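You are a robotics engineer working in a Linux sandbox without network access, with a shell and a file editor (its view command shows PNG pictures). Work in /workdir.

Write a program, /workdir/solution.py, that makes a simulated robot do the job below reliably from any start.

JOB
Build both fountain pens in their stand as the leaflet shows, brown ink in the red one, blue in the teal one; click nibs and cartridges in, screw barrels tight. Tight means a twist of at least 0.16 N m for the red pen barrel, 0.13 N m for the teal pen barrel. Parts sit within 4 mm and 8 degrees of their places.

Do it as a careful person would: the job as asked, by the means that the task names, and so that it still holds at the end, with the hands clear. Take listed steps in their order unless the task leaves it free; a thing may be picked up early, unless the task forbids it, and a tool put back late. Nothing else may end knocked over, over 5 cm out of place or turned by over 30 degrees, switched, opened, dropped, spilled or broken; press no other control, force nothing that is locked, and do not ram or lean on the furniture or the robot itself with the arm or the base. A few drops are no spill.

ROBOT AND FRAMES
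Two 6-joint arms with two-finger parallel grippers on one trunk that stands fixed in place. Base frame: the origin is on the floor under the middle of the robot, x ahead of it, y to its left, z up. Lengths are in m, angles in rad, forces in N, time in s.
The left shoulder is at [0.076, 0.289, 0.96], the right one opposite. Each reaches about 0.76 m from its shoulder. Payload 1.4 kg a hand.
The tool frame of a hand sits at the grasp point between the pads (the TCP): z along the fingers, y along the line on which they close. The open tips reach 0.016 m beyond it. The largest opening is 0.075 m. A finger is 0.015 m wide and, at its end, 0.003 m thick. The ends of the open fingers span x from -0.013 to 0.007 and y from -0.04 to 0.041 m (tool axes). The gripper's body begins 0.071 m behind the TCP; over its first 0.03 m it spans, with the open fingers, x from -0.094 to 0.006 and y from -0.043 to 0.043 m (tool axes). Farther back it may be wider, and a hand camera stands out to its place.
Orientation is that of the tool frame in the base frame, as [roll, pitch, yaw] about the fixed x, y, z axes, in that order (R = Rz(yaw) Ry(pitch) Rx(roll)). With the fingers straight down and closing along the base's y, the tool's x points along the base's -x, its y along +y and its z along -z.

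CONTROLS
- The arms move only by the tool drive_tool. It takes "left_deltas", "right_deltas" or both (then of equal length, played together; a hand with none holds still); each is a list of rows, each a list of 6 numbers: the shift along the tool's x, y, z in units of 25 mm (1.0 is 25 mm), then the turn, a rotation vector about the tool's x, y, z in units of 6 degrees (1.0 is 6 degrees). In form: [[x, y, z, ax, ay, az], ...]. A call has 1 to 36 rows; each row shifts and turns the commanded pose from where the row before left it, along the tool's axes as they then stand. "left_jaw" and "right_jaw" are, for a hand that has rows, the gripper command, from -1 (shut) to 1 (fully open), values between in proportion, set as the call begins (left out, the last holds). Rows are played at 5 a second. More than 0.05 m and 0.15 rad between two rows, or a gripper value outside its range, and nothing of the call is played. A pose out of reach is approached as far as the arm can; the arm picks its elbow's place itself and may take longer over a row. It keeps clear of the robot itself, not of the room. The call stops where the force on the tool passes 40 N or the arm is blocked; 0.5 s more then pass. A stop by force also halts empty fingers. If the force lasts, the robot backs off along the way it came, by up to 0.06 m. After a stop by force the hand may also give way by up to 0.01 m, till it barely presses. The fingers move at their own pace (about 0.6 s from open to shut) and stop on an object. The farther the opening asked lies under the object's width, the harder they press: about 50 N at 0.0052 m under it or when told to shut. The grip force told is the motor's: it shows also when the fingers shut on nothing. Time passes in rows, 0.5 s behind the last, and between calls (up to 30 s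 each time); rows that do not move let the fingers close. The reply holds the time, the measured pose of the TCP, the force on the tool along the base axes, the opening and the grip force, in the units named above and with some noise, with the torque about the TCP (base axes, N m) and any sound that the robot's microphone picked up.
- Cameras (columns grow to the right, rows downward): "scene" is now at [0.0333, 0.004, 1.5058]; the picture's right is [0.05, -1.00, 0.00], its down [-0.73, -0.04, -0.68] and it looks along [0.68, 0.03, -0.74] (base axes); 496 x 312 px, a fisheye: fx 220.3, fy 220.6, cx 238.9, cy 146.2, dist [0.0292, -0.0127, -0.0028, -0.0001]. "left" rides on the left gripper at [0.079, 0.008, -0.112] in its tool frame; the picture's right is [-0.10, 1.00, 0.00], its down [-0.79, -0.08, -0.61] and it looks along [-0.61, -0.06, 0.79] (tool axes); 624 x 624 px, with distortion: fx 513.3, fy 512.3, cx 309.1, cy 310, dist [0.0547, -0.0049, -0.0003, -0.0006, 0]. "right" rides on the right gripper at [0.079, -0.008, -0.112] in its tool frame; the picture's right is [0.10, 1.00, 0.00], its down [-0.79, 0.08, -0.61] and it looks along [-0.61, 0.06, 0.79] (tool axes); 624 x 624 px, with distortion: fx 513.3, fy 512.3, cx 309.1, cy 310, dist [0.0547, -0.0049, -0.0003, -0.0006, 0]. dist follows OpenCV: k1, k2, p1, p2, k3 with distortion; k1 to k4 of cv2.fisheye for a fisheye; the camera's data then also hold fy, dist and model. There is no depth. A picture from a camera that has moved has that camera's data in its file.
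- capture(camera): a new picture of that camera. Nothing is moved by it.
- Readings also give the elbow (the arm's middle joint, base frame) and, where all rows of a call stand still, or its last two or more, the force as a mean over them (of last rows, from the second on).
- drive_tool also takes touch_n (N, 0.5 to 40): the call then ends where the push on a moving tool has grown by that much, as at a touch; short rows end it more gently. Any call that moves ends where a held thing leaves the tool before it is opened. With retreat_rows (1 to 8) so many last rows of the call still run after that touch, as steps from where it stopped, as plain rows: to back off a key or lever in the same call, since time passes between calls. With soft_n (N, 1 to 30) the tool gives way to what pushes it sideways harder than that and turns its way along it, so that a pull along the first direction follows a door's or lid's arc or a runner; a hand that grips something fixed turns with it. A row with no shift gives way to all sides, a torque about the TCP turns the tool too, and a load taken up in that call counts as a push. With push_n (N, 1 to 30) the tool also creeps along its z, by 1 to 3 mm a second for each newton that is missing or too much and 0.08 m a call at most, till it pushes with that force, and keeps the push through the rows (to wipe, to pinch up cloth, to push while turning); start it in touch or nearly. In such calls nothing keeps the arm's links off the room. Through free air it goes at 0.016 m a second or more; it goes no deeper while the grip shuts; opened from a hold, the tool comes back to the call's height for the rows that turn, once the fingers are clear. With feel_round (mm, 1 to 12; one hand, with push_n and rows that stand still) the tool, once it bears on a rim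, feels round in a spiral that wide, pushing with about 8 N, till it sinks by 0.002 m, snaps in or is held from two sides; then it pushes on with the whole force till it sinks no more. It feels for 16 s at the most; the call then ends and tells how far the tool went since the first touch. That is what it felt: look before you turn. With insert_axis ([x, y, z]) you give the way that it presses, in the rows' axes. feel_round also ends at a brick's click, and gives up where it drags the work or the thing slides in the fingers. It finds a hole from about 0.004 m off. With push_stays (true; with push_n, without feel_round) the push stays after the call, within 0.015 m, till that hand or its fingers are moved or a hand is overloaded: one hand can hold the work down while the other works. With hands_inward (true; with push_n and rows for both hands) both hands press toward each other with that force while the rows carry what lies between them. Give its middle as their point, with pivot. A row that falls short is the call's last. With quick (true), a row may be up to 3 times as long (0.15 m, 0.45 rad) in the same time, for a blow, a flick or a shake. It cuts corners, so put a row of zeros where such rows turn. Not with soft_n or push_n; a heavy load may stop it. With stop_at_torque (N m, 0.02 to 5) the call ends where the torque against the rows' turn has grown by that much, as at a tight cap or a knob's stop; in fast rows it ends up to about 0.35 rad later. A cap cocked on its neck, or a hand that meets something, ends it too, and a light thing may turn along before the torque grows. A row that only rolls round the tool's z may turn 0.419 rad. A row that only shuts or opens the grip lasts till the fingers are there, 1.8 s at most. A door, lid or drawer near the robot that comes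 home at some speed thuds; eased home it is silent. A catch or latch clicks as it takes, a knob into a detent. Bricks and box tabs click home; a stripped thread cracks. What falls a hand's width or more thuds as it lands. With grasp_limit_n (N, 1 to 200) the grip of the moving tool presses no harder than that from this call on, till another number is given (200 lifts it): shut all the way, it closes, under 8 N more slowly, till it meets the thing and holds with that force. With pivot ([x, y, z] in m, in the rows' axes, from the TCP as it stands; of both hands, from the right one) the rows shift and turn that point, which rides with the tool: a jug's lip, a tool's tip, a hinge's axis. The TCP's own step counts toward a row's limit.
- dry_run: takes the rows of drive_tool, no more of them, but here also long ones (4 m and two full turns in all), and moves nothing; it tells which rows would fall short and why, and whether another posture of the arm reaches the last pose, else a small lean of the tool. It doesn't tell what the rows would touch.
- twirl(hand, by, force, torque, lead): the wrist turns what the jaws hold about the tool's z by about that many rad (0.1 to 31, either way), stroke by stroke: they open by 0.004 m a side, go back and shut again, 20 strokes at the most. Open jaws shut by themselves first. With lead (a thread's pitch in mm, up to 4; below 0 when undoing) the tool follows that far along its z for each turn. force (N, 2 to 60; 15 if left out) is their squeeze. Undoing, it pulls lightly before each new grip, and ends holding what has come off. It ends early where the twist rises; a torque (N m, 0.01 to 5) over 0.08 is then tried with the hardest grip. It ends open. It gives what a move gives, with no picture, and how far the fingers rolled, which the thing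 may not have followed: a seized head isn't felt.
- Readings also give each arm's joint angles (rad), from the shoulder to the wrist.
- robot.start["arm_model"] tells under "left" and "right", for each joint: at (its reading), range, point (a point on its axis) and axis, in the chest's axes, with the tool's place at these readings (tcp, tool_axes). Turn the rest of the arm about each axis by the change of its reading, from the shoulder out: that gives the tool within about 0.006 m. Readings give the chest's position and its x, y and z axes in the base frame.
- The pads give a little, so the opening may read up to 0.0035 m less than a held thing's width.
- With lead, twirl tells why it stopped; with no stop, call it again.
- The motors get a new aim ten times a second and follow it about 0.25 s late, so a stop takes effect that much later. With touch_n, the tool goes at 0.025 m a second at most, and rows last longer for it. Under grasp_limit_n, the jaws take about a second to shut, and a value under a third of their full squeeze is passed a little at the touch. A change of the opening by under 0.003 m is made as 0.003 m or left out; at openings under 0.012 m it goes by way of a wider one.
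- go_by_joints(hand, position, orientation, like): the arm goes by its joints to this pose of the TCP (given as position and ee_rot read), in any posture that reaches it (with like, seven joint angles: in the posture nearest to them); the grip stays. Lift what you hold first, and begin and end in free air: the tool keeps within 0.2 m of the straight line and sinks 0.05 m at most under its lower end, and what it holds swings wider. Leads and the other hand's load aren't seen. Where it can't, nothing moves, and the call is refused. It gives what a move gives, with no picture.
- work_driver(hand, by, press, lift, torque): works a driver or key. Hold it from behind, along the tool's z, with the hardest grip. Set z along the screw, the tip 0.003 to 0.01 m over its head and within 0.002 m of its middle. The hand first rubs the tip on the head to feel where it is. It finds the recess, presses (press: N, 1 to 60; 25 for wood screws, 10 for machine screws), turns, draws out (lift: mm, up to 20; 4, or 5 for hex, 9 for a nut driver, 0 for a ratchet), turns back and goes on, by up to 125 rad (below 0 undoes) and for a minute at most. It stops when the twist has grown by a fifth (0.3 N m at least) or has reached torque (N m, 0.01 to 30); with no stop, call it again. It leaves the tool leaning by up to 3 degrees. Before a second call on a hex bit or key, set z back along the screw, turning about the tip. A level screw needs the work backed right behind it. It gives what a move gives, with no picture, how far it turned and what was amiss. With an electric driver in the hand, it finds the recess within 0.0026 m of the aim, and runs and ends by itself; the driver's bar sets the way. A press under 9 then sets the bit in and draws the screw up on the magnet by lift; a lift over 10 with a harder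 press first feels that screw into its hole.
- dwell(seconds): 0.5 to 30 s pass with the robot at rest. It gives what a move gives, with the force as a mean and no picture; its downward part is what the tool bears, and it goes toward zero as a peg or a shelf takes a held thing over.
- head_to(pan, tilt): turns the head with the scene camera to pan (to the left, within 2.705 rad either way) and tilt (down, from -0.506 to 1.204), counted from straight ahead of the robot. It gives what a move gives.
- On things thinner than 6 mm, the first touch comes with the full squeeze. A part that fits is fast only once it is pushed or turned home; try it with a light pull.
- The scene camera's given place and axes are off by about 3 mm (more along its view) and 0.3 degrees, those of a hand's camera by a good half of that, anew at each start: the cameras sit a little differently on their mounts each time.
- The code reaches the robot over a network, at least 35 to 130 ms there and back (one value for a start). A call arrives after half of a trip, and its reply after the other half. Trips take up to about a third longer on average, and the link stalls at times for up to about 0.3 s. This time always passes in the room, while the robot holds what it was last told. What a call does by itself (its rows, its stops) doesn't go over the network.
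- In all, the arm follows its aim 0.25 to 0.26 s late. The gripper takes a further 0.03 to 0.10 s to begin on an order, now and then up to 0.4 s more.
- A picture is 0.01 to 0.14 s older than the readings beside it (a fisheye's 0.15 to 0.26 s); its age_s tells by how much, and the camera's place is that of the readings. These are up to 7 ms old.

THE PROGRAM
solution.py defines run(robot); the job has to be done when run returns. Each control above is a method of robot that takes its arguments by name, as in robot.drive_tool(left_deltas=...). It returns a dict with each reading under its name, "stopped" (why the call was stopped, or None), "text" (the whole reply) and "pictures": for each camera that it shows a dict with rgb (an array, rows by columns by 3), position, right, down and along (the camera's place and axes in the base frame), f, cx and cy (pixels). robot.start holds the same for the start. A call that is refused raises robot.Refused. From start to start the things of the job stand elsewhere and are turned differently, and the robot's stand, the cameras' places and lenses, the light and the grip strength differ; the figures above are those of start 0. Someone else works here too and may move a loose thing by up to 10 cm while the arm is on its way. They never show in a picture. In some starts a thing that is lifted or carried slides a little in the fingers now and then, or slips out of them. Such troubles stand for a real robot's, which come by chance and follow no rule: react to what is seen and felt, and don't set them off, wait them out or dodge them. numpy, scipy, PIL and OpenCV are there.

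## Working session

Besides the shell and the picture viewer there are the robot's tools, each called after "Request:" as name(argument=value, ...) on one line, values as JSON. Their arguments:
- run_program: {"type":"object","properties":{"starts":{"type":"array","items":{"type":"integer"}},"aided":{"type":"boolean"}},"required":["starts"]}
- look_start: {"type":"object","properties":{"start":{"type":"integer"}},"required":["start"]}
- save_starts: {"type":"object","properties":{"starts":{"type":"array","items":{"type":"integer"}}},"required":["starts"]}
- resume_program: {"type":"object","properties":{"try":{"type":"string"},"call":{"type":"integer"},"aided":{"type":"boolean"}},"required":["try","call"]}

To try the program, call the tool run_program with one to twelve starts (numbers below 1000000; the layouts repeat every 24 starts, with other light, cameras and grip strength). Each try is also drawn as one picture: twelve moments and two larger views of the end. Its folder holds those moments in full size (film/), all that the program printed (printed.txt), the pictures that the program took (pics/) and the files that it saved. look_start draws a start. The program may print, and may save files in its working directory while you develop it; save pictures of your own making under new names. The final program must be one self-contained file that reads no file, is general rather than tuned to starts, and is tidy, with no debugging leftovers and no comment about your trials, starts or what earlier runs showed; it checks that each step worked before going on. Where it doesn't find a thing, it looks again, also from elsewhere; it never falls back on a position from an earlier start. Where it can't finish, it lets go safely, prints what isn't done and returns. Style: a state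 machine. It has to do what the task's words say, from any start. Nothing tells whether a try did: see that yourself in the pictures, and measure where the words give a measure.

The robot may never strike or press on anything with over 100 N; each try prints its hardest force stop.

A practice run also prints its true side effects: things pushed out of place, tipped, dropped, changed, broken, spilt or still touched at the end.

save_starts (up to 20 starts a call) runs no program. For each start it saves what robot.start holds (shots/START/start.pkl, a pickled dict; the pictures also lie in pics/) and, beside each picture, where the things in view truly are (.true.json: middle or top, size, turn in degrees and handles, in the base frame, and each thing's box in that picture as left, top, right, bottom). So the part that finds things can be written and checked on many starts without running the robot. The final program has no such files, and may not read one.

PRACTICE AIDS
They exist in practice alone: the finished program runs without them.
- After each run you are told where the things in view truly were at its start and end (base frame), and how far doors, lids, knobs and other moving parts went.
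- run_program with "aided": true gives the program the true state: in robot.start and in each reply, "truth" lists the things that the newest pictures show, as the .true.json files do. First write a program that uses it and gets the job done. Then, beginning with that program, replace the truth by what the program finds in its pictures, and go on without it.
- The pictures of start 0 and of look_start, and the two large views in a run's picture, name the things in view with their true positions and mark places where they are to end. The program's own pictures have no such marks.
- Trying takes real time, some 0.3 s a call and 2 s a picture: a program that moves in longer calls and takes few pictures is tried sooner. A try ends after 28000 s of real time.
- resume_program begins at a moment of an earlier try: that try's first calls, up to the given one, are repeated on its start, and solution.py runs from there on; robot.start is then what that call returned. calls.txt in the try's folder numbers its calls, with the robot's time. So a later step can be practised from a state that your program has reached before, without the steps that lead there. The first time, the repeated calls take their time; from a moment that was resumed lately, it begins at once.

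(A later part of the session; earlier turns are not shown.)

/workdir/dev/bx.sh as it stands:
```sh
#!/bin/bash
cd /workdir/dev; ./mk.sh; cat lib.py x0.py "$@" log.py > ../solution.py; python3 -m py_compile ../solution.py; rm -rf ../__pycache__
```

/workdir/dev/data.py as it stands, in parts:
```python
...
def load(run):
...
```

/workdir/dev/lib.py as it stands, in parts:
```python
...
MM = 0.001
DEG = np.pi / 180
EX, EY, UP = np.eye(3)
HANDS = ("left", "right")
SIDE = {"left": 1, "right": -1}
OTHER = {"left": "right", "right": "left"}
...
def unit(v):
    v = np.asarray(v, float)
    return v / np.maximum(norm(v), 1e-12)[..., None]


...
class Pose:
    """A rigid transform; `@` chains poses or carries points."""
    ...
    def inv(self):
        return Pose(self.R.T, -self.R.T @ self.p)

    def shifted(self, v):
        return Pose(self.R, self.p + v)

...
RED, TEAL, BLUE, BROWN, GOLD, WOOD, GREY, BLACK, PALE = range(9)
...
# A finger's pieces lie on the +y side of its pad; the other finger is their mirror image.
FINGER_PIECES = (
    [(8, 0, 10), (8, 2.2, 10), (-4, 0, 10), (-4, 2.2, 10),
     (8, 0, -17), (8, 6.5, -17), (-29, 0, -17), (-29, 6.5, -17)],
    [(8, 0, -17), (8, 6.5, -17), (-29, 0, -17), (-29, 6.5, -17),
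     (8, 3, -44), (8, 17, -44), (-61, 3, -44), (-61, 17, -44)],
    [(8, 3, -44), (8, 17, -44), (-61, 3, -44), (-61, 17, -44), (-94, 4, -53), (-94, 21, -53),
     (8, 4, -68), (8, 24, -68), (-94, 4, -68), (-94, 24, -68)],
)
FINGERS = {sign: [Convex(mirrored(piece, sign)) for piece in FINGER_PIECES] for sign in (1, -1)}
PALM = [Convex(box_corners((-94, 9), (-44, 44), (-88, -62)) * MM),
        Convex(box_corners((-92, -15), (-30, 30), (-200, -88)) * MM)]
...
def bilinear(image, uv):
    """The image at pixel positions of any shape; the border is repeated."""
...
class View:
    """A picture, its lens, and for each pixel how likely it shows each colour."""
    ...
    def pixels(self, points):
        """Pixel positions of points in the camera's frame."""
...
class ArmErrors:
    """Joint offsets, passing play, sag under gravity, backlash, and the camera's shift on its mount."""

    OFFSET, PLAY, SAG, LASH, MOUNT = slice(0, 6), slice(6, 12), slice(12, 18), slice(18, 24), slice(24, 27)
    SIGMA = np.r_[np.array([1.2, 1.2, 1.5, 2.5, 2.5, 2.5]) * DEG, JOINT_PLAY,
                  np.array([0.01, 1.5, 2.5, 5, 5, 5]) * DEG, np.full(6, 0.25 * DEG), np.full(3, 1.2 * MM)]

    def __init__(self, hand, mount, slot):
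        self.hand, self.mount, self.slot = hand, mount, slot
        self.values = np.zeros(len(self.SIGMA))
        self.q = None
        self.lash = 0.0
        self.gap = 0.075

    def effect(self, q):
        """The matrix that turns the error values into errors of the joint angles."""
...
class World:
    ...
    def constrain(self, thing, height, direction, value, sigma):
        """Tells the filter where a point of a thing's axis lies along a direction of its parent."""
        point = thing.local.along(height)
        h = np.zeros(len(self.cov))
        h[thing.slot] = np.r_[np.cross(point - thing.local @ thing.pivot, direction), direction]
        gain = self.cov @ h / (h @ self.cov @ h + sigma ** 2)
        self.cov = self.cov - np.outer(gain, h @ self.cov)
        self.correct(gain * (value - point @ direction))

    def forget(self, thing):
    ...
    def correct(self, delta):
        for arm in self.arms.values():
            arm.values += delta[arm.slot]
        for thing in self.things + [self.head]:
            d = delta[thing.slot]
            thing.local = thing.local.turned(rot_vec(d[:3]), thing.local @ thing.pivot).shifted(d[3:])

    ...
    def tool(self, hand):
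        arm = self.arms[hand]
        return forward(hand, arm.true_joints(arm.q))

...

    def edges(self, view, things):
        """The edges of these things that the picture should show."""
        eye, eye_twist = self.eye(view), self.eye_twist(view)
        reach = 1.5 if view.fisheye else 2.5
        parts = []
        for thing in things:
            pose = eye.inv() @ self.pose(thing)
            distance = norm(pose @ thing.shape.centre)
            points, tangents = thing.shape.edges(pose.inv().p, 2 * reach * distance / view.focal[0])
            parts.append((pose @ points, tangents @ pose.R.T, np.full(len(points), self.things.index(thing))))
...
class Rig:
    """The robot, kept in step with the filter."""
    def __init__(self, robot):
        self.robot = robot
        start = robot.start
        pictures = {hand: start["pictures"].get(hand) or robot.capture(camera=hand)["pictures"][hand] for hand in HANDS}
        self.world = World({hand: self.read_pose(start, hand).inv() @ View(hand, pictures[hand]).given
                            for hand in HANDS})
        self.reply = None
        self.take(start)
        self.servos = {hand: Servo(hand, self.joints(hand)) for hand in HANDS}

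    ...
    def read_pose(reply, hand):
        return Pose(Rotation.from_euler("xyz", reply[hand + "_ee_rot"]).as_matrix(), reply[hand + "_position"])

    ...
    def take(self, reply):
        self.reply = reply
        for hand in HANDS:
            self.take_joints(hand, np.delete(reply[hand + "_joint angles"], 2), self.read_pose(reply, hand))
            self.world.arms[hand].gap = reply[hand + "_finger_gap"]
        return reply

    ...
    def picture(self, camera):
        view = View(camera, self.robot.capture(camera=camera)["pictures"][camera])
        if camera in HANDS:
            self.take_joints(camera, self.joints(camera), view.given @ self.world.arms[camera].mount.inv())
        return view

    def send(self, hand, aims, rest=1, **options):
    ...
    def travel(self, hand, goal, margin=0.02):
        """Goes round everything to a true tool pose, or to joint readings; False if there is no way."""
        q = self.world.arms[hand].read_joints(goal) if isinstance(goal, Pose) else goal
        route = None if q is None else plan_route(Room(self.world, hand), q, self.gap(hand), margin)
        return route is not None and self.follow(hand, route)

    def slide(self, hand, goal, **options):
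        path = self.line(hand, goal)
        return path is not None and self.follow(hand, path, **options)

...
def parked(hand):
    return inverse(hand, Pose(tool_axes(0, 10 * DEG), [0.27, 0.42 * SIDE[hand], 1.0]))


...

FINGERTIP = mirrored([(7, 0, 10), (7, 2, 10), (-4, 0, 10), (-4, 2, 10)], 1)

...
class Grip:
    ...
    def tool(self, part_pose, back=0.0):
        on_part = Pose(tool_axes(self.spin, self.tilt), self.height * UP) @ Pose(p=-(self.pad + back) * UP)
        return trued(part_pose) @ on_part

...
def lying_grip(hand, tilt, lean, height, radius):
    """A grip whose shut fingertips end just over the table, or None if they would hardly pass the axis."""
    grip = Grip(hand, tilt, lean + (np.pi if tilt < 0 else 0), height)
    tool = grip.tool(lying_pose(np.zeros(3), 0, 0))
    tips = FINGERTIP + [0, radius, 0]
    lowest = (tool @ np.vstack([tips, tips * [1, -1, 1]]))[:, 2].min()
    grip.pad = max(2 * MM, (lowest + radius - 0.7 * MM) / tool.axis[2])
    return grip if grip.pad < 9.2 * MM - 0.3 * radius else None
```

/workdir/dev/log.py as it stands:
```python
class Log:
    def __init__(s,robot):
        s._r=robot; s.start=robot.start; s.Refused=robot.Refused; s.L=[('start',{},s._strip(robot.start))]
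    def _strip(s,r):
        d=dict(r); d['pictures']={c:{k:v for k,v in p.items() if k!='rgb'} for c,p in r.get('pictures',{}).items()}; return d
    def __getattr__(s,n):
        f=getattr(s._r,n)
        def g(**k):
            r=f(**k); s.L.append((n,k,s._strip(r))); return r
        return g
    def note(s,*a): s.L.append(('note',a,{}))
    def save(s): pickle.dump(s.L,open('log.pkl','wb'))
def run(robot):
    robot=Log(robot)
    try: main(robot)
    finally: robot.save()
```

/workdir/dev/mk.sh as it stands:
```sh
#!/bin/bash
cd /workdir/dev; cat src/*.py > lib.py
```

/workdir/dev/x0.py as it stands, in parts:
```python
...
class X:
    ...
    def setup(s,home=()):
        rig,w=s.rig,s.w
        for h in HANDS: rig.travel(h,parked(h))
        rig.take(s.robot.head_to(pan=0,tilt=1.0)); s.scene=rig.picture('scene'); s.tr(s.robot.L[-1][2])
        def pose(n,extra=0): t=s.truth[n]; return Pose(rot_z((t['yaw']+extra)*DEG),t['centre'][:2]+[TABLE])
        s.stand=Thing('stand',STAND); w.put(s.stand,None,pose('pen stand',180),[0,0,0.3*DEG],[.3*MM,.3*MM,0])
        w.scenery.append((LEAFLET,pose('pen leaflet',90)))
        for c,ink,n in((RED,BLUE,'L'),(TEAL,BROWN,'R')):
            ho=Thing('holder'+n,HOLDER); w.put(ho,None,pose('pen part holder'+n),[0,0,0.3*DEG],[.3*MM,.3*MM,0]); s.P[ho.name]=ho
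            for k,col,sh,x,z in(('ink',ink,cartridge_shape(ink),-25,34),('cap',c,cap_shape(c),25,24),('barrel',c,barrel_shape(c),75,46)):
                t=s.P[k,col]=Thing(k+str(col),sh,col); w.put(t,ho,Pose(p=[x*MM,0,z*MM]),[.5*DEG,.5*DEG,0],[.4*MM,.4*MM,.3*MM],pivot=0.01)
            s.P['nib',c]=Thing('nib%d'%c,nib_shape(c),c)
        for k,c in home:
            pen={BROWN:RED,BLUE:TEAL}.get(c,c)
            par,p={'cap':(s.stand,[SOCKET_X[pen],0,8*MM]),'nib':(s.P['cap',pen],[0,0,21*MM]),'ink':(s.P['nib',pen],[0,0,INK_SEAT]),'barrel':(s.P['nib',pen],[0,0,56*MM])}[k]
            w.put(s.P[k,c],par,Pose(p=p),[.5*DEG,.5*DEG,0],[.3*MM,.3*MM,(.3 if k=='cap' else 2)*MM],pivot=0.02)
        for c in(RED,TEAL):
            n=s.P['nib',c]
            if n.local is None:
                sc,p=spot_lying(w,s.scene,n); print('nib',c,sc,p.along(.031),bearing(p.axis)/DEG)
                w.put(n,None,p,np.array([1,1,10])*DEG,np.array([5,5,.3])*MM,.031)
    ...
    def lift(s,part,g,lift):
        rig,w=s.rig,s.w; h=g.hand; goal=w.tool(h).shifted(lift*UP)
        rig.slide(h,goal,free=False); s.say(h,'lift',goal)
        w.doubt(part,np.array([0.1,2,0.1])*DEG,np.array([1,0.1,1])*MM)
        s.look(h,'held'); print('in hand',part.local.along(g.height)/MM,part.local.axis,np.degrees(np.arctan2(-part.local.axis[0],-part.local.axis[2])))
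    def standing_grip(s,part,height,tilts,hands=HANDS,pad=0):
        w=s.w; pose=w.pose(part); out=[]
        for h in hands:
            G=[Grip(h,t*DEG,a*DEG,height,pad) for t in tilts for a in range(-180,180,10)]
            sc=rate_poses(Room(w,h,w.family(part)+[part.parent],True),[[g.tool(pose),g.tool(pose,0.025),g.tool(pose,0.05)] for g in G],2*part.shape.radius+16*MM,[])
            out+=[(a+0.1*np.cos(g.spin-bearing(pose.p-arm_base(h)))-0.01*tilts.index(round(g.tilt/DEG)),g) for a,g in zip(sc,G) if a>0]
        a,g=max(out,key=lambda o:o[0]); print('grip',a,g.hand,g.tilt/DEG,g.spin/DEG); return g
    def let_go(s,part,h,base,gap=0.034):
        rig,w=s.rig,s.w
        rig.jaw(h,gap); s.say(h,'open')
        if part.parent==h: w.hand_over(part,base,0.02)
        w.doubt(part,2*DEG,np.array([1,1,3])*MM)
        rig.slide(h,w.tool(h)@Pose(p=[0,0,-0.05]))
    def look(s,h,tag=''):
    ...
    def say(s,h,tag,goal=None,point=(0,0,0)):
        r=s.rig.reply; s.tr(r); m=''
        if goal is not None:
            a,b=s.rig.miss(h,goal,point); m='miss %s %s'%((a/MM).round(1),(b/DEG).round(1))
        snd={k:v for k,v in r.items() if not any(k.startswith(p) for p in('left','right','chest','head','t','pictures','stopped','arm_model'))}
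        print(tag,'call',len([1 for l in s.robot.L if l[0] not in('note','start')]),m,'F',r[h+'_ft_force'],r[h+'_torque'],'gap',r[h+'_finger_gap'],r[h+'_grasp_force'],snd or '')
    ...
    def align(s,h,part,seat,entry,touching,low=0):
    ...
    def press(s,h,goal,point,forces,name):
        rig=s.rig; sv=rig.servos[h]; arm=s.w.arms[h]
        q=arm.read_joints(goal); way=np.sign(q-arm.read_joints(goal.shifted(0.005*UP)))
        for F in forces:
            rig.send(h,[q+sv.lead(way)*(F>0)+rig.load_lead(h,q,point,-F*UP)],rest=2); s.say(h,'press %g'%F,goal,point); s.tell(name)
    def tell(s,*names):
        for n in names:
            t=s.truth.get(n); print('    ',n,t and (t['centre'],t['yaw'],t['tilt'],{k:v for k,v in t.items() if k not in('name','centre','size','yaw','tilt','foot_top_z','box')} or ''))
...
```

View /workdir/dev/m.png

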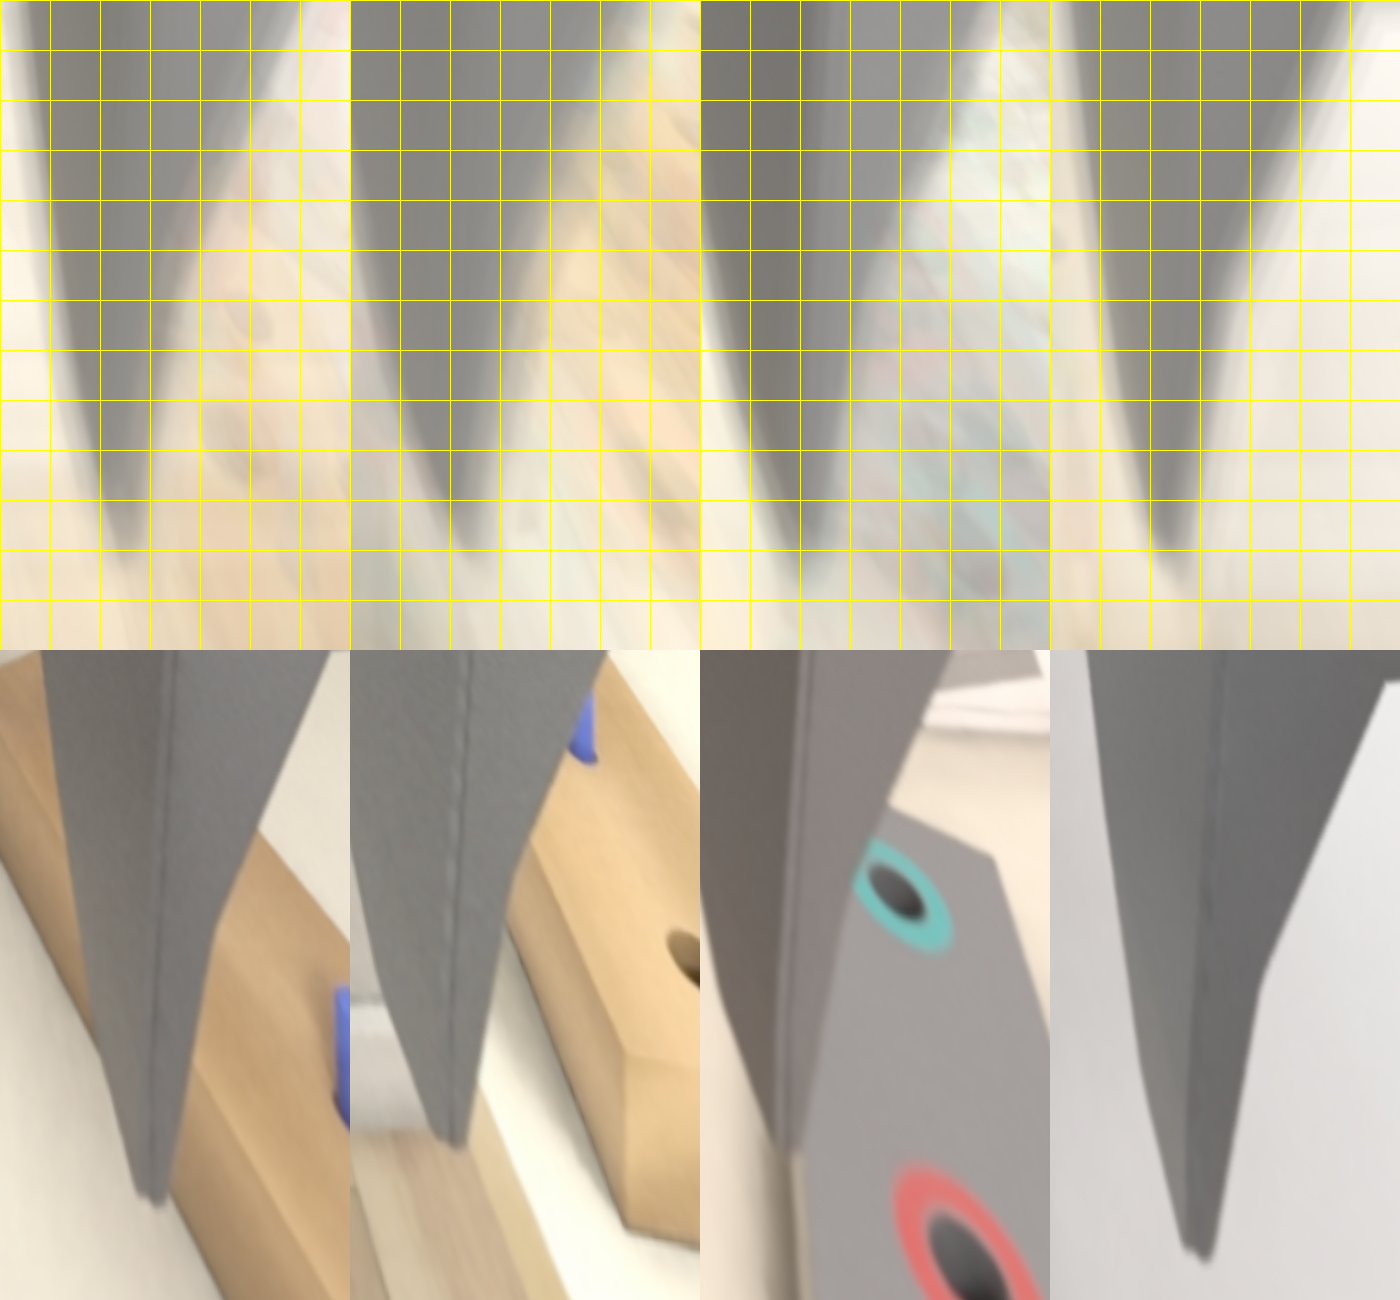

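```bash
cd /workdir/dev; export OMP_NUM_THREADS=1; cat > tip1.py <<'E'
import pickle
from lib import *
from scipy.optimize import minimize
np.set_printoptions(precision=2,suppress=True,linewidth=150)
D=[]
for n in range(24):
    st=pickle.load(open(f'../shots/{n}/start.pkl','rb'))
    for h in HANDS:
        v=View(h,st['pictures'][h]); v.likely=v.features=None; v.log=np.log(v.image.sum(2)+30); v.image=None
        D.append((n,h,v,Rig.read_pose(st,h).inv()@v.given,st[h+'_finger_gap']))
def outline(t): return np.array([(t[0],0,-5),(t[1],0,t[2]),(6.5,t[3],t[4]),(6.5,t[5],t[6]),(6.5,t[7],-32)])*MM
def samples(O,gap):
    share=((np.arange(12)+.5)/12)[:,None,None]
    P=(O[:-1]+share*np.diff(O,axis=0)).reshape(-1,3)+[0,gap/2,0]; T=np.tile(np.diff(O,axis=0),(12,1))
    return np.vstack([P,P*[1,-1,1]]),np.vstack([T,-T*[1,-1,1]])
def steps(v,mount,gap,O,S,reach):
    P,T=samples(O,gap); c=mount.inv()@P; uv=v.pixels(c); nrm=unit(v.pixels(mount.inv()@(P+1e-3*T))-uv)@[[0,1],[-1,0]]
    uv=v.pixels(c-S[:,None])
    return np.tanh((bilinear(v.log,uv+reach*nrm)-bilinear(v.log,uv-reach*nrm))/1.0)
def grid(a,b): return np.array(list(itertools.product(a,a,b)))*MM
def fit(d,O):
    n,h,v,mount,gap=d; s=np.zeros(3)
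    for k,G in((2.5,grid(np.arange(-5,5.1,.7),np.arange(-10,10.1,2))),(1.2,grid(np.arange(-.75,.8,.25),np.arange(-2,2.1,.5))),(.8,grid(np.arange(-.3,.31,.1),np.arange(-.6,.61,.2)))):
        sc=steps(v,mount,gap,O,s+G,k); i=sc.mean(1).argmax(); s=s+G[i]
    return s,sc[i]
t=np.array([-23,-4.5,16,3.3,15.5,8.3,-12,17.0])
for it in range(4):
    O=outline(t); R=[fit(d,O) for d in D]; S=np.array([r[0] for r in R]); good=np.array([(r[1]>0.08).mean() for r in R])
    print('mean',S[good>.7].mean(0)/MM,'L',S[0::2].mean(0)/MM,'R',S[1::2].mean(0)/MM,'sd',S.std(0)/MM,'score',np.mean([r[1].mean() for r in R]))
    m=np.mean([d[3].R@s for d,s,g in zip(D,S,good) if g>.7],0)*[1,0,1]
    S2=[s-d[3].R.T@m for d,s in zip(D,S)]
    f=lambda t:-np.mean([steps(d[2],d[3],d[4],outline(t),s[None],1.2).mean() for d,s in zip(D,S2)])
    t=minimize(f,t,method='Powell',options=dict(maxfev=500,xtol=.02,ftol=1e-3)).x; print(t)
for d,s,g in zip(D,S,good): print(d[0],d[1],s/MM,round(g,2),d[3].R.T@(d[3].p-[.079,.008*SIDE[d[1]],-.112])/MM)
E
time python3 tip1.py
```

```text
mean [nan nan nan] L [-0.97  1.75  2.36] R [-4.5   1.18  0.32] sd [3.72 3.32 7.02] score 0.022227844/workdir/dev/tip1.py:29: RuntimeWarning: Mean of empty slice.
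  print('mean',S[good>.7].mean(0)/MM,'L',S[0::2].mean(0)/MM,'R',S[1::2].mean(0)/MM,'sd',S.std(0)/MM,'score',np.mean([r[1].mean() for r in R]))
numpy/_core/_methods.py:136: RuntimeWarning: invalid value encountered in divide
  ret = um.true_divide(
numpy/_core/fromnumeric.py:3860: RuntimeWarning: Mean of empty slice.
  return _methods._mean(a, axis=axis, dtype=dtype,
numpy/_core/_methods.py:144: RuntimeWarning: invalid value encountered in scalar divide
  ret = ret.dtype.type(ret / rcount)
Traceback (most recent call last):
  File "/workdir/dev/tip1.py", line 30, in <module>
    m=np.mean([d[3].R@s for d,s,g in zip(D,S,good) if g>.7],0)*[1,0,1]
      ~~~~~~~~~~~~~~~~~~~~~~~~~~~~~~~~~~~~~~~~~~~~~~~~~~~~~~~~^~~~~~~~
TypeError: can't multiply sequence by non-int of type 'numpy.float64'

real	0m2.980s
user	0m2.736s
sys	0m0.257s
```

```bash
cd /workdir/dev; export OMP_NUM_THREADS=1; sed -i 's/@\[\[0,1\],\[-1,0\]\]/@[[0,-1],[1,0]]/' tip1.py; time python3 tip1.py
```

```text
mean [ 0.07 -0.9   0.6 ] L [-0.43 -1.74  1.95] R [ 0.57 -0.31 -0.39] sd [1.19 1.58 2.47] score 0.27702424
[-21.59  -4.71  15.45   1.57  19.63   7.9  -12.63  16.06]
mean [ 0.06 -0.03  0.2 ] L [-0.44 -0.7   1.15] R [ 0.56  0.58 -0.87] sd [1.18 1.5  2.46] score 0.34769478
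[-21.38  -4.73  15.22   1.57  19.57   7.9  -12.63  16.03]
mean [0.05 0.04 0.05] L [-0.45 -0.64  1.  ] R [ 0.56  0.66 -1.04] sd [1.19 1.49 2.48] score 0.34789205
[-21.38  -4.76  15.22   1.57  19.57   7.9  -12.64  16.03]
mean [0.05 0.04 0.05] L [-0.45 -0.64  1.  ] R [ 0.56  0.66 -1.03] sd [1.19 1.5  2.48] score 0.3477775
[-21.36  -4.76  15.22   1.57  19.57   7.9  -12.64  16.04]
0 left [-3.35  0.15  1.5 ] 0.86 [ 0.18  1.17 -0.34]
0 right [-0.55 -0.9  -1.3 ] 0.92 [-0.4  -0.51  0.13]
1 left [1.4 0.8 1.6] 0.93 [-0.29 -0.33 -1.61]
1 right [-0.45 -0.9  -1.8 ] 0.9 [ 0.37 -0.01  1.36]
2 left [-0.1  -1.65  3.6 ] 0.73 [-0.21 -0.14 -1.02]
2 right [ 1.75  0.25 -3.  ] 0.91 [-0.07  0.45  0.96]
3 left [-1.05  0.    2.3 ] 0.9 [ 0.4   0.12 -0.78]
3 right [ 0.7 -0.3 -1.8] 0.89 [-0.6  -0.31  0.53]
4 left [ 1.75  1.7  -0.5 ] 0.89 [-1.18 -0.22 -0.59]
4 right [-0.8  0.6  0.5] 0.92 [ 0.79 -0.13  0.42]
5 left [-1.15 -3.25  3.8 ] 0.92 [ 0.86  0.88 -0.45]
5 right [ 1.65  2.25 -0.5 ] 0.94 [-0.49 -0.4   0.32]
6 left [-1.6  -1.15 -4.4 ] 0.86 [-0.95  0.73 -0.75]
6 right [0.15 0.   1.8 ] 0.91 [ 0.92 -0.54  0.1 ]
7 left [ 0.7  -1.05 -2.  ] 0.94 [-1.04  1.64 -0.26]
7 right [ 0.35  2.25 -2.3 ] 0.88 [ 0.77 -1.32  0.09]
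8 left [-0.55  1.1  -0.7 ] 0.94 [ 1.12  0.52 -0.98]
8 right [ 1.4   2.05 -4.1 ] 0.89 [-1.12 -0.16  1.02]
9 left [-1.5 -0.9  1.7] 0.9 [ 0.77  0.64 -0.62]
9 right [ 1.05 -2.45 -1.3 ] 0.95 [-0.56 -0.34  0.23]
10 left [-0.95 -0.55  2.  ] 0.94 [ 0.85  0.63 -1.21]
10 right [1.2  1.55 1.9 ] 0.93 [-0.89 -0.52  0.84]
11 left [ 0.35 -1.2  -3.1 ] 0.64 [-1.12  0.45 -0.69]
11 right [-0.8  -0.35  0.7 ] 0.9 [ 1.08 -0.36  0.85]
12 left [ 0.35 -2.2  -4.  ] 0.89 [ 0.43  0.99 -0.5 ]
12 right [ 0.6  1.2 -0.3] 0.91 [-0.81 -0.88  0.24]
13 left [-1.5  2.7  1.5] 0.92 [ 0.47 -0.57 -1.28]
13 right [ 1.65  0.45 -3.4 ] 0.96 [-0.41  0.21  0.94]
14 left [ 0.45 -2.3  -1.  ] 0.93 [-0.29 -0.07 -1.34]
14 right [ 0.35  0.5  -2.7 ] 0.94 [0.2  0.57 1.26]
15 left [-0.7 -0.1  3.2] 0.92 [ 0.97  0.45 -0.79]
15 right [ 1.65  2.   -4.  ] 0.93 [-1.1  -0.68  0.84]
16 left [-0.95 -0.3   2.  ] 0.83 [-0.14  0.02 -1.34]
16 right [0.7 2.1 0.7] 0.92 [ 0.09 -0.08  0.88]
17 left [-1.5 -2.1  1.8] 0.94 [ 0.41  0.51 -0.84]
17 right [ 1.05  1.1  -2.2 ] 0.89 [-0.97 -0.64  0.46]
18 left [-0.25 -2.5   3.7 ] 0.94 [-0.95  0.96 -0.5 ]
18 right [-1.65  0.35  0.3 ] 0.94 [ 1.16 -1.01  0.16]
19 left [0.05 0.3  6.3 ] 0.86 [-0.54 -0.24 -1.5 ]
19 right [-0.65  0.8  -1.7 ] 0.94 [0.8 0.2 1.3]
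20 left [ 0.45 -0.2   3.  ] 0.93 [ 0.01 -0.27 -1.5 ]
20 right [ 0.   -0.35  0.  ] 0.94 [-0.21  0.23  1.08]
21 left [ 0.05 -0.3   3.5 ] 0.91 [ 0.42  0.8  -0.64]
21 right [ 2.55  2.7  -0.5 ] 0.9 [-0.9  -0.44  0.56]
22 left [-1.95 -3.05 -3.2 ] 0.92 [-0.39  1.4  -0.2 ]
22 right [0.35 1.3  0.5 ] 0.91 [ 0.6  -1.28 -0.17]
23 left [0.85 0.7  1.5 ] 0.93 [ 0.02  0.26 -1.1 ]
23 right [ 1.15 -0.4  -0.3 ] 0.89 [-0.42 -0.05  0.41]
real	0m9.407s
user	0m9.345s
sys	0m0.298s
```

```bash
cd /workdir/dev; export OMP_NUM_THREADS=1; python3 - <<'E'
import re
p='src/b2_parts.py'; s=open(p).read()
a=s.index("FINGER_PIECES = ("); b=s.index("FINGERS = ")
s=s[:a]+'''FINGER_PIECES = (
    [(7, 0, 16), (7, 2.8, 16), (-5, 0, 16), (-5, 2.8, 16),
     (7.5, 0, -13), (7.5, 8, -13), (-29, 0, -13), (-29, 8, -13)],
    [(7.5, 0, -13), (7.5, 8, -13), (-29, 0, -13), (-29, 8, -13),
     (8, 3, -42), (8, 20, -42), (-61, 3, -42), (-61, 20, -42)],
    [(8, 3, -42), (8, 20, -42), (-61, 3, -42), (-61, 20, -42), (-94, 4, -53), (-94, 24, -53),
     (8, 4, -68), (8, 28, -68), (-94, 4, -68), (-94, 24, -68)],
)
FINGER_OUTLINE = np.array([(-21.4, 0, -5), (-4.8, 0, 15.2), (6.5, 2.1, 17), (6.5, 7.9, -12.6), (6.5, 16, -32)]) * MM
'''+s[b:]
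open(p,'w').write(s)

p='src/d_world.py'; s=open(p).read()
s=s.replace("np.full(6, 0.25 * DEG), np.full(3, 1.2 * MM)]","np.full(6, 0.25 * DEG), np.full(3, 2.2 * MM)]")
s=s.replace("        self.gap = 0.075\n","        self.gap = 0.075\n        self.mount_known = False\n")
s=s.replace('''        gain = self.cov @ h / (h @ self.cov @ h + sigma ** 2)
        self.cov = self.cov - np.outer(gain, h @ self.cov)
        self.correct(gain * (value - point @ direction))
''','''        self.measure(h, value - point @ direction, sigma)

    def measure(self, h, surprise, sigma):
        gain = self.cov @ h / (h @ self.cov @ h + sigma ** 2)
        self.cov = self.cov - np.outer(gain, h @ self.cov)
        self.correct(gain * surprise)
''')
s=s.replace('''    def edges(self, view, things):
''','''    def sight_fingers(self, view):
        """Finds a hand camera's shift on its mount from the outline of the open fingers."""
        arm = self.arms[view.camera]
        if arm.mount_known or arm.gap < 0.05:
            return
        sides = np.diff(FINGER_OUTLINE, axis=0)
        points = np.vstack([FINGER_OUTLINE[:-1] + (i + 0.5) / 12 * sides for i in range(12)]) + arm.gap / 2 * EY
        ahead = points + 0.01 * np.tile(sides, (12, 1))
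        points, ahead = (arm.mount.inv() @ np.vstack([p, p * [1, -1, 1]]) for p in (points, ahead))
        outward = unit(view.pixels(ahead) - view.pixels(points)) @ [[0, -1], [1, 0]]
        outward[len(outward) // 2:] *= -1
        brightness = np.log(view.image.sum(2) + 30)
        shift = np.zeros(3)
        for reach, step, count in ((2.5, 0.7, 7), (1.2, 0.25, 3), (0.8, 0.1, 3)):
            grid = np.array(list(itertools.product(range(-count, count + 1), repeat=3)))
            tries = shift + grid * step * MM * [1, 1, 2]
            uv = view.pixels(points - tries[:, None])
            contrast = np.tanh(bilinear(brightness, uv + reach * outward) - bilinear(brightness, uv - reach * outward))
            best = contrast.mean(1).argmax()
            shift = tries[best]
        arm.mount_known = (contrast[best] > 0.08).reshape(2, -1).mean(1).min() > 0.7
        if arm.mount_known:
            for direction, value, sigma in zip(arm.mount.R.T, shift, (0.2, 0.3, 0.5)):
                h = np.zeros(len(self.cov))
                h[arm.slot][arm.MOUNT] = direction
                self.measure(h, value - direction @ arm.values[arm.MOUNT], sigma * MM)

    def edges(self, view, things):
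''')
open(p,'w').write(s)

p='src/e_rig.py'; s=open(p).read()
s=s.replace('''        self.world = World({hand: self.read_pose(start, hand).inv() @ View(hand, pictures[hand]).given
                            for hand in HANDS})
        self.reply = None
        self.take(start)
''','''        views = [View(hand, pictures[hand]) for hand in HANDS]
        self.world = World({view.camera: self.read_pose(start, view.camera).inv() @ view.given for view in views})
        self.reply = None
        self.take(start)
        for view in views:
            self.world.sight_fingers(view)
''')
s=s.replace('''view.given @ self.world.arms[camera].mount.inv())
''','''view.given @ self.world.arms[camera].mount.inv())
            self.world.sight_fingers(view)
''')
open(p,'w').write(s)

p='src/h_grips.py'; s=open(p).read()
s=s.replace("[(7, 0, 10), (7, 2, 10), (-4, 0, 10), (-4, 2, 10)]","[(7, 0, 16), (7, 2.8, 16), (-5, 0, 16), (-5, 2.8, 16)]")
s=s.replace("grip.pad < 9.2 * MM - 0.3 * radius","grip.pad < 15 * MM - 0.3 * radius")
open(p,'w').write(s)
E
./mk.sh; cat > t6.py <<'E'
import pickle
from lib import *
np.set_printoptions(precision=2,suppress=True,linewidth=150)
class R: pass
for n in range(24):
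    r=R(); r.start=pickle.load(open(f'../shots/{n}/start.pkl','rb')); g=Rig(r)
    print(n,[(a.mount_known,a.mount.R.T@a.values[a.MOUNT]/MM) for a in g.world.arms.values()])
E
python3 t6.py | cut -c1-150; tail -3 ../runs/011_start21/calls.txt
```

```text
0 [(np.True_, array([-3.22,  0.54,  0.57])), (np.True_, array([-0.45, -0.83, -1.52]))]
1 [(np.True_, array([1.39, 0.79, 1.43])), (np.True_, array([-0.45, -0.79, -2.  ]))]
2 [(np.False_, array([0., 0., 0.])), (np.True_, array([ 1.83,  0.34, -3.14]))]
3 [(np.True_, array([-1.04,  0.1 ,  2.  ])), (np.True_, array([ 0.69, -0.25, -1.71]))]
4 [(np.True_, array([ 1.74,  1.91, -1.05])), (np.True_, array([-0.79,  0.79,  0.1 ]))]
5 [(np.True_, array([-1.14, -3.09,  3.52])), (np.True_, array([ 1.64,  2.41, -0.95]))]
6 [(np.True_, array([-1.54, -1.23, -3.99])), (np.True_, array([ 0.25, -0.05,  1.62]))]
7 [(np.True_, array([ 0.6 , -1.03, -2.  ])), (np.True_, array([ 0.35,  2.31, -2.47]))]
8 [(np.True_, array([-0.6 ,  1.13, -0.86])), (np.True_, array([ 1.39,  2.26, -4.37]))]
9 [(np.True_, array([-1.49, -0.79,  1.52])), (np.True_, array([ 1.04, -2.31, -1.33]))]
10 [(np.True_, array([-0.94, -0.39,  1.62])), (np.True_, array([1.24, 1.62, 1.52]))]
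11 [(np.False_, array([0., 0., 0.])), (np.True_, array([-0.69, -0.25,  0.48]))]
12 [(np.True_, array([ 0.35, -2.06, -3.99])), (np.True_, array([ 0.6 ,  1.37, -0.67]))]
13 [(np.True_, array([-1.49,  2.75,  1.33])), (np.True_, array([ 1.64,  0.44, -3.23]))]
14 [(np.True_, array([ 0.35, -2.06, -1.33])), (np.True_, array([ 0.45,  0.49, -2.57]))]
15 [(np.True_, array([-0.69, -0.  ,  2.85])), (np.True_, array([ 1.64,  2.06, -3.99]))]
16 [(np.False_, array([0., 0., 0.])), (np.True_, array([0.69, 2.16, 0.48]))]
17 [(np.True_, array([-1.49, -1.96,  1.43])), (np.True_, array([ 1.04,  1.28, -2.47]))]
18 [(np.True_, array([-0.35, -2.41,  3.33])), (np.True_, array([-1.64,  0.44,  0.  ]))]
19 [(np.True_, array([0.1 , 0.34, 5.8 ])), (np.True_, array([-0.6 ,  0.79, -1.71]))]
20 [(np.True_, array([ 0.45, -0.1 ,  2.66])), (np.True_, array([ 0.  , -0.25, -0.38]))]
21 [(np.True_, array([-0.  , -0.1 ,  2.85])), (np.True_, array([ 2.63,  2.8 , -0.76]))]
22 [(np.True_, array([-1.93, -2.9 , -3.23])), (np.True_, array([0.45, 1.37, 0.19]))]
23 [(np.True_, array([0.84, 0.79, 1.14])), (np.True_, array([ 1.14, -0.15, -0.76]))]
256 371.4 s drive_tool
257 371.6 s capture
258 378.4 s drive_tool
```

```bash
cd /workdir/dev; export OMP_NUM_THREADS=1; python3 - <<'E'
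s=open('x0.py').read()
s=s.replace("""if not any(k.startswith(p) for p in('left','right','chest','head','t','pictures','stopped','arm_model'))}""","""if k not in('t','text','truth','taken') and not any(k.startswith(p) for p in('left','right','chest','head','pictures','stop','arm_model'))}""")
s=s.replace("[0,0,21*MM]),'ink'","[0,0,21.5*MM]),'ink'")
open('x0.py','w').write(s)
E
cat > x3.py <<'E'
def main(robot):
    x=X(robot); x.setup([('cap',RED),('cap',TEAL),('nib',RED)]); rig,w=x.rig,x.w
    nib,cap=x.P['nib',RED],x.P['cap',RED]; name='red nib section'
    g=x.standing_grip(nib,43.5*MM,(15,25),['left'],16*MM); h=g.hand
    x.take(nib,g,0.032,grab=False); x.look(h,'shut')
    goal=g.tool(w.pose(cap)@Pose(p=[0,0,21*MM]))
    x.press(h,goal,np.array([0,0,.012]),(3,7,11,15,19,23,27,31,15,0),name); x.look(h,'pressed'); x.tell(name)
    for up in(4,8,12):
        rig.slide(h,goal.shifted(up*MM*UP),free=False); x.say(h,'pull %d'%up,goal); x.tell(name,'red desk pen cap')
    x.look(h,'pulled'); x.tell(name,'red desk pen cap')
    x.press(h,goal,np.array([0,0,.012]),(0,8,0),name)
    x.let_go(nib,h,cap); x.look(h,'after'); print(nib.local.p/MM,nib.local.axis); x.tell(name,'red desk pen cap')
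    rig.travel(h,parked(h))
    ink=x.P['ink',BROWN]; name='brown ink cartridge'
    g=x.standing_grip(ink,26*MM,(25,),['right'],14*MM); h=g.hand
    x.take(ink,g,0.024); x.lift(ink,g,0.03)
    at=x.align(h,ink,lambda:w.pose(nib)@Pose(p=[0,0,46*MM]),16*MM,[cap,nib,x.stand],low=0)
    for up in(14,11,8,5,2,0):
        rig.slide(h,at(up*MM),free=False); x.say(h,'down %d'%up,at(up*MM),ink.local.p); x.tell(name)
    x.look(OTHER[h],'in'); x.tell(name)
    x.press(h,at(0),ink.local.p,(3,7,11,15,19,23,27,31,15,0),name); x.look(OTHER[h],'pressed'); x.tell(name)
    x.let_go(ink,h,nib); x.look(h,'after'); x.look(OTHER[h],'after'); print(ink.local.p/MM,ink.local.axis); x.tell(name,'red nib section')
    for a in HANDS: rig.travel(a,parked(a))
E
./bx.sh x3.py
```

```text
(no output)
```

Request:
resume_program(try="011_start21", call=258, aided=true)

```text
start 21: the program ran to its end; ended at 528 s after 99 calls; force stops 1, the hardest at 41 N; side effects: none; picture: runs/012_start21/film.png
truly, at the start (base frame, m): pen stand middle [0.444, 0.015, 0.756], turned -98.0 degrees; teal desk pen cap middle [0.442, -0.204, 0.794], turned -2.0 degrees; red nib section middle [0.424, -0.118, 0.748], turned 139.0 degrees; brown ink cartridge middle [0.392, -0.203, 0.793], turned -2.0 degrees; red pen barrel middle [0.523, 0.227, 0.823], turned -2.0 degrees; blue ink cartridge middle [0.423, 0.231, 0.793], turned -2.0 degrees; teal pen barrel middle [0.492, -0.206, 0.823], turned -2.0 degrees; pen part holder middle [0.417, -0.203, 0.772], turned -2.0 degrees; pen part holder middle [0.448, 0.23, 0.772], turned -2.0 degrees; pen leaflet middle [0.647, -0.041, 0.873], turned -96.0 degrees
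truly, at the end (base frame, m): pen stand middle [0.444, 0.015, 0.756], turned -98.0 degrees; red desk pen cap middle [0.451, 0.059, 0.778], turned -11.0 degrees; teal desk pen cap middle [0.438, -0.03, 0.778], turned 21.0 degrees; red nib section middle [0.451, 0.059, 0.8], turned 164.0 degrees; brown ink cartridge middle [0.451, 0.059, 0.839], turned 20.0 degrees; red pen barrel middle [0.523, 0.227, 0.823], turned -2.0 degrees; teal pen barrel middle [0.492, -0.206, 0.823], turned -2.0 degrees; pen part holder middle [0.448, 0.23, 0.772], turned -2.0 degrees; pen part holder middle [0.417, -0.204, 0.772], turned -2.0 degrees
miss [-4.6 -3.  -8.9] [-0.8  1.3 -0.5] F [3.0, 2.3, 15.0] [0.09, -0.07, -0.03] gap 0.0056 49.9 
     brown ink cartridge ([0.456, 0.063, 0.842], 20.0, 1, '')
press 11 call 84 miss [-4.2 -2.4 -7.9] [-0.6  1.2 -0.4] F [1.1, 0.1, 18.5] [0.12, -0.16, 0.02] gap 0.0056 50.0 
     brown ink cartridge ([0.456, 0.063, 0.842], 20.0, 1, '')
press 15 call 85 miss [-3.1 -1.  -6.4] [-0.3  1.  -0.4] F [-0.3, -1.0, 21.5] [0.2, -0.28, -0.02] gap 0.0056 49.8 
     brown ink cartridge ([0.455, 0.063, 0.842], 20.0, 1, '')
press 19 call 86 miss [-1.2  1.3 -0.8] [ 0.3  0.5 -0.6] F [0.3, -1.5, 23.8] [0.16, -0.29, -0.06] gap 0.006 50.3 {'heard': 'snap'}
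     brown ink cartridge ([0.455, 0.062, 0.839], 20.0, 1, '')
press 23 call 87 miss [0.9 3.3 4.7] [ 0.8 -0.1 -0.6] F [1.9, 0.6, 27.0] [0.21, -0.37, -0.08] gap 0.006 50.6 
     brown ink cartridge ([0.455, 0.062, 0.839], 20.0, 1, '')
The right arm was stopped: stopped in row 3 (right hand): the arm was blocked; the commanded pose is now the measured one
press 27 call 88 miss [-4.4 -3.3 -6.5] [-0.8  1.2 -0.4] F [-0.7, -0.3, 4.7] [-0.02, -0.06, -0.04] gap 0.006 50.1 
     brown ink cartridge ([0.455, 0.062, 0.839], 20.0, 1, '')
The right arm was stopped: stopped in row 7 (right hand): the arm was blocked; the commanded pose is now the measured one
press 31 call 89 miss [-3.8 -2.7 -6.2] [-1.1  1.5 -0.5] F [-2.6, -1.5, 4.4] [0.02, -0.02, -0.01] gap 0.006 49.5 
     brown ink cartridge ([0.454, 0.062, 0.839], 21.0, 1, '')
press 15 call 90 miss [-1.8  1.2 -2.2] [-0.1  1.1 -0.6] F [-2.8, -2.5, 23.1] [0.15, -0.23, -0.05] gap 0.006 50.1 
     brown ink cartridge ([0.454, 0.062, 0.839], 21.0, 1, '')
press 0 call 91 miss [-1.8 -2.3 -7.5] [-0.6  0.5 -0. ] F [-8.2, -8.2, -1.2] [0.1, -0.13, 0.09] gap 0.006 49.9 
     brown ink cartridge ([0.453, 0.061, 0.839], 20.0, 2, '')
 look 19 left pressed d [ 0.2 -0.1  0.2] [-0.06 -0.01  0.03] stand:0.97 barrel1:1.00 cap1:0.62 holderR:0.71 nib0:0.14 cap0:0.44
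     brown ink cartridge ([0.453, 0.061, 0.839], 20.0, 2, '')
open call 93  F [-5.4, -6.1, -0.9] [0.0, -0.11, 0.11] gap 0.0338 0.0 
 look 20 right after d [ 1.2  0.7 -2.1] [-0.01 -0.2  -0.03] stand:1.00 nib0:0.74 ink3:0.73 ink2:1.00 cap0:0.95 holderL:0.93
 look 21 left after d [ 0.  -0.  -0.1] [-0.01  0.01 -0.  ] stand:0.99 barrel1:1.00 cap1:0.59 holderR:0.71 nib0:0.67 ink3:0.58 cap0:1.00
[-0.205  0.333 51.696] [ 0.002 -0.008  1.   ]
     brown ink cartridge ([0.451, 0.059, 0.839], 20.0, 1, '')
     red nib section ([0.451, 0.059, 0.8], 164.0, 0, '')
```

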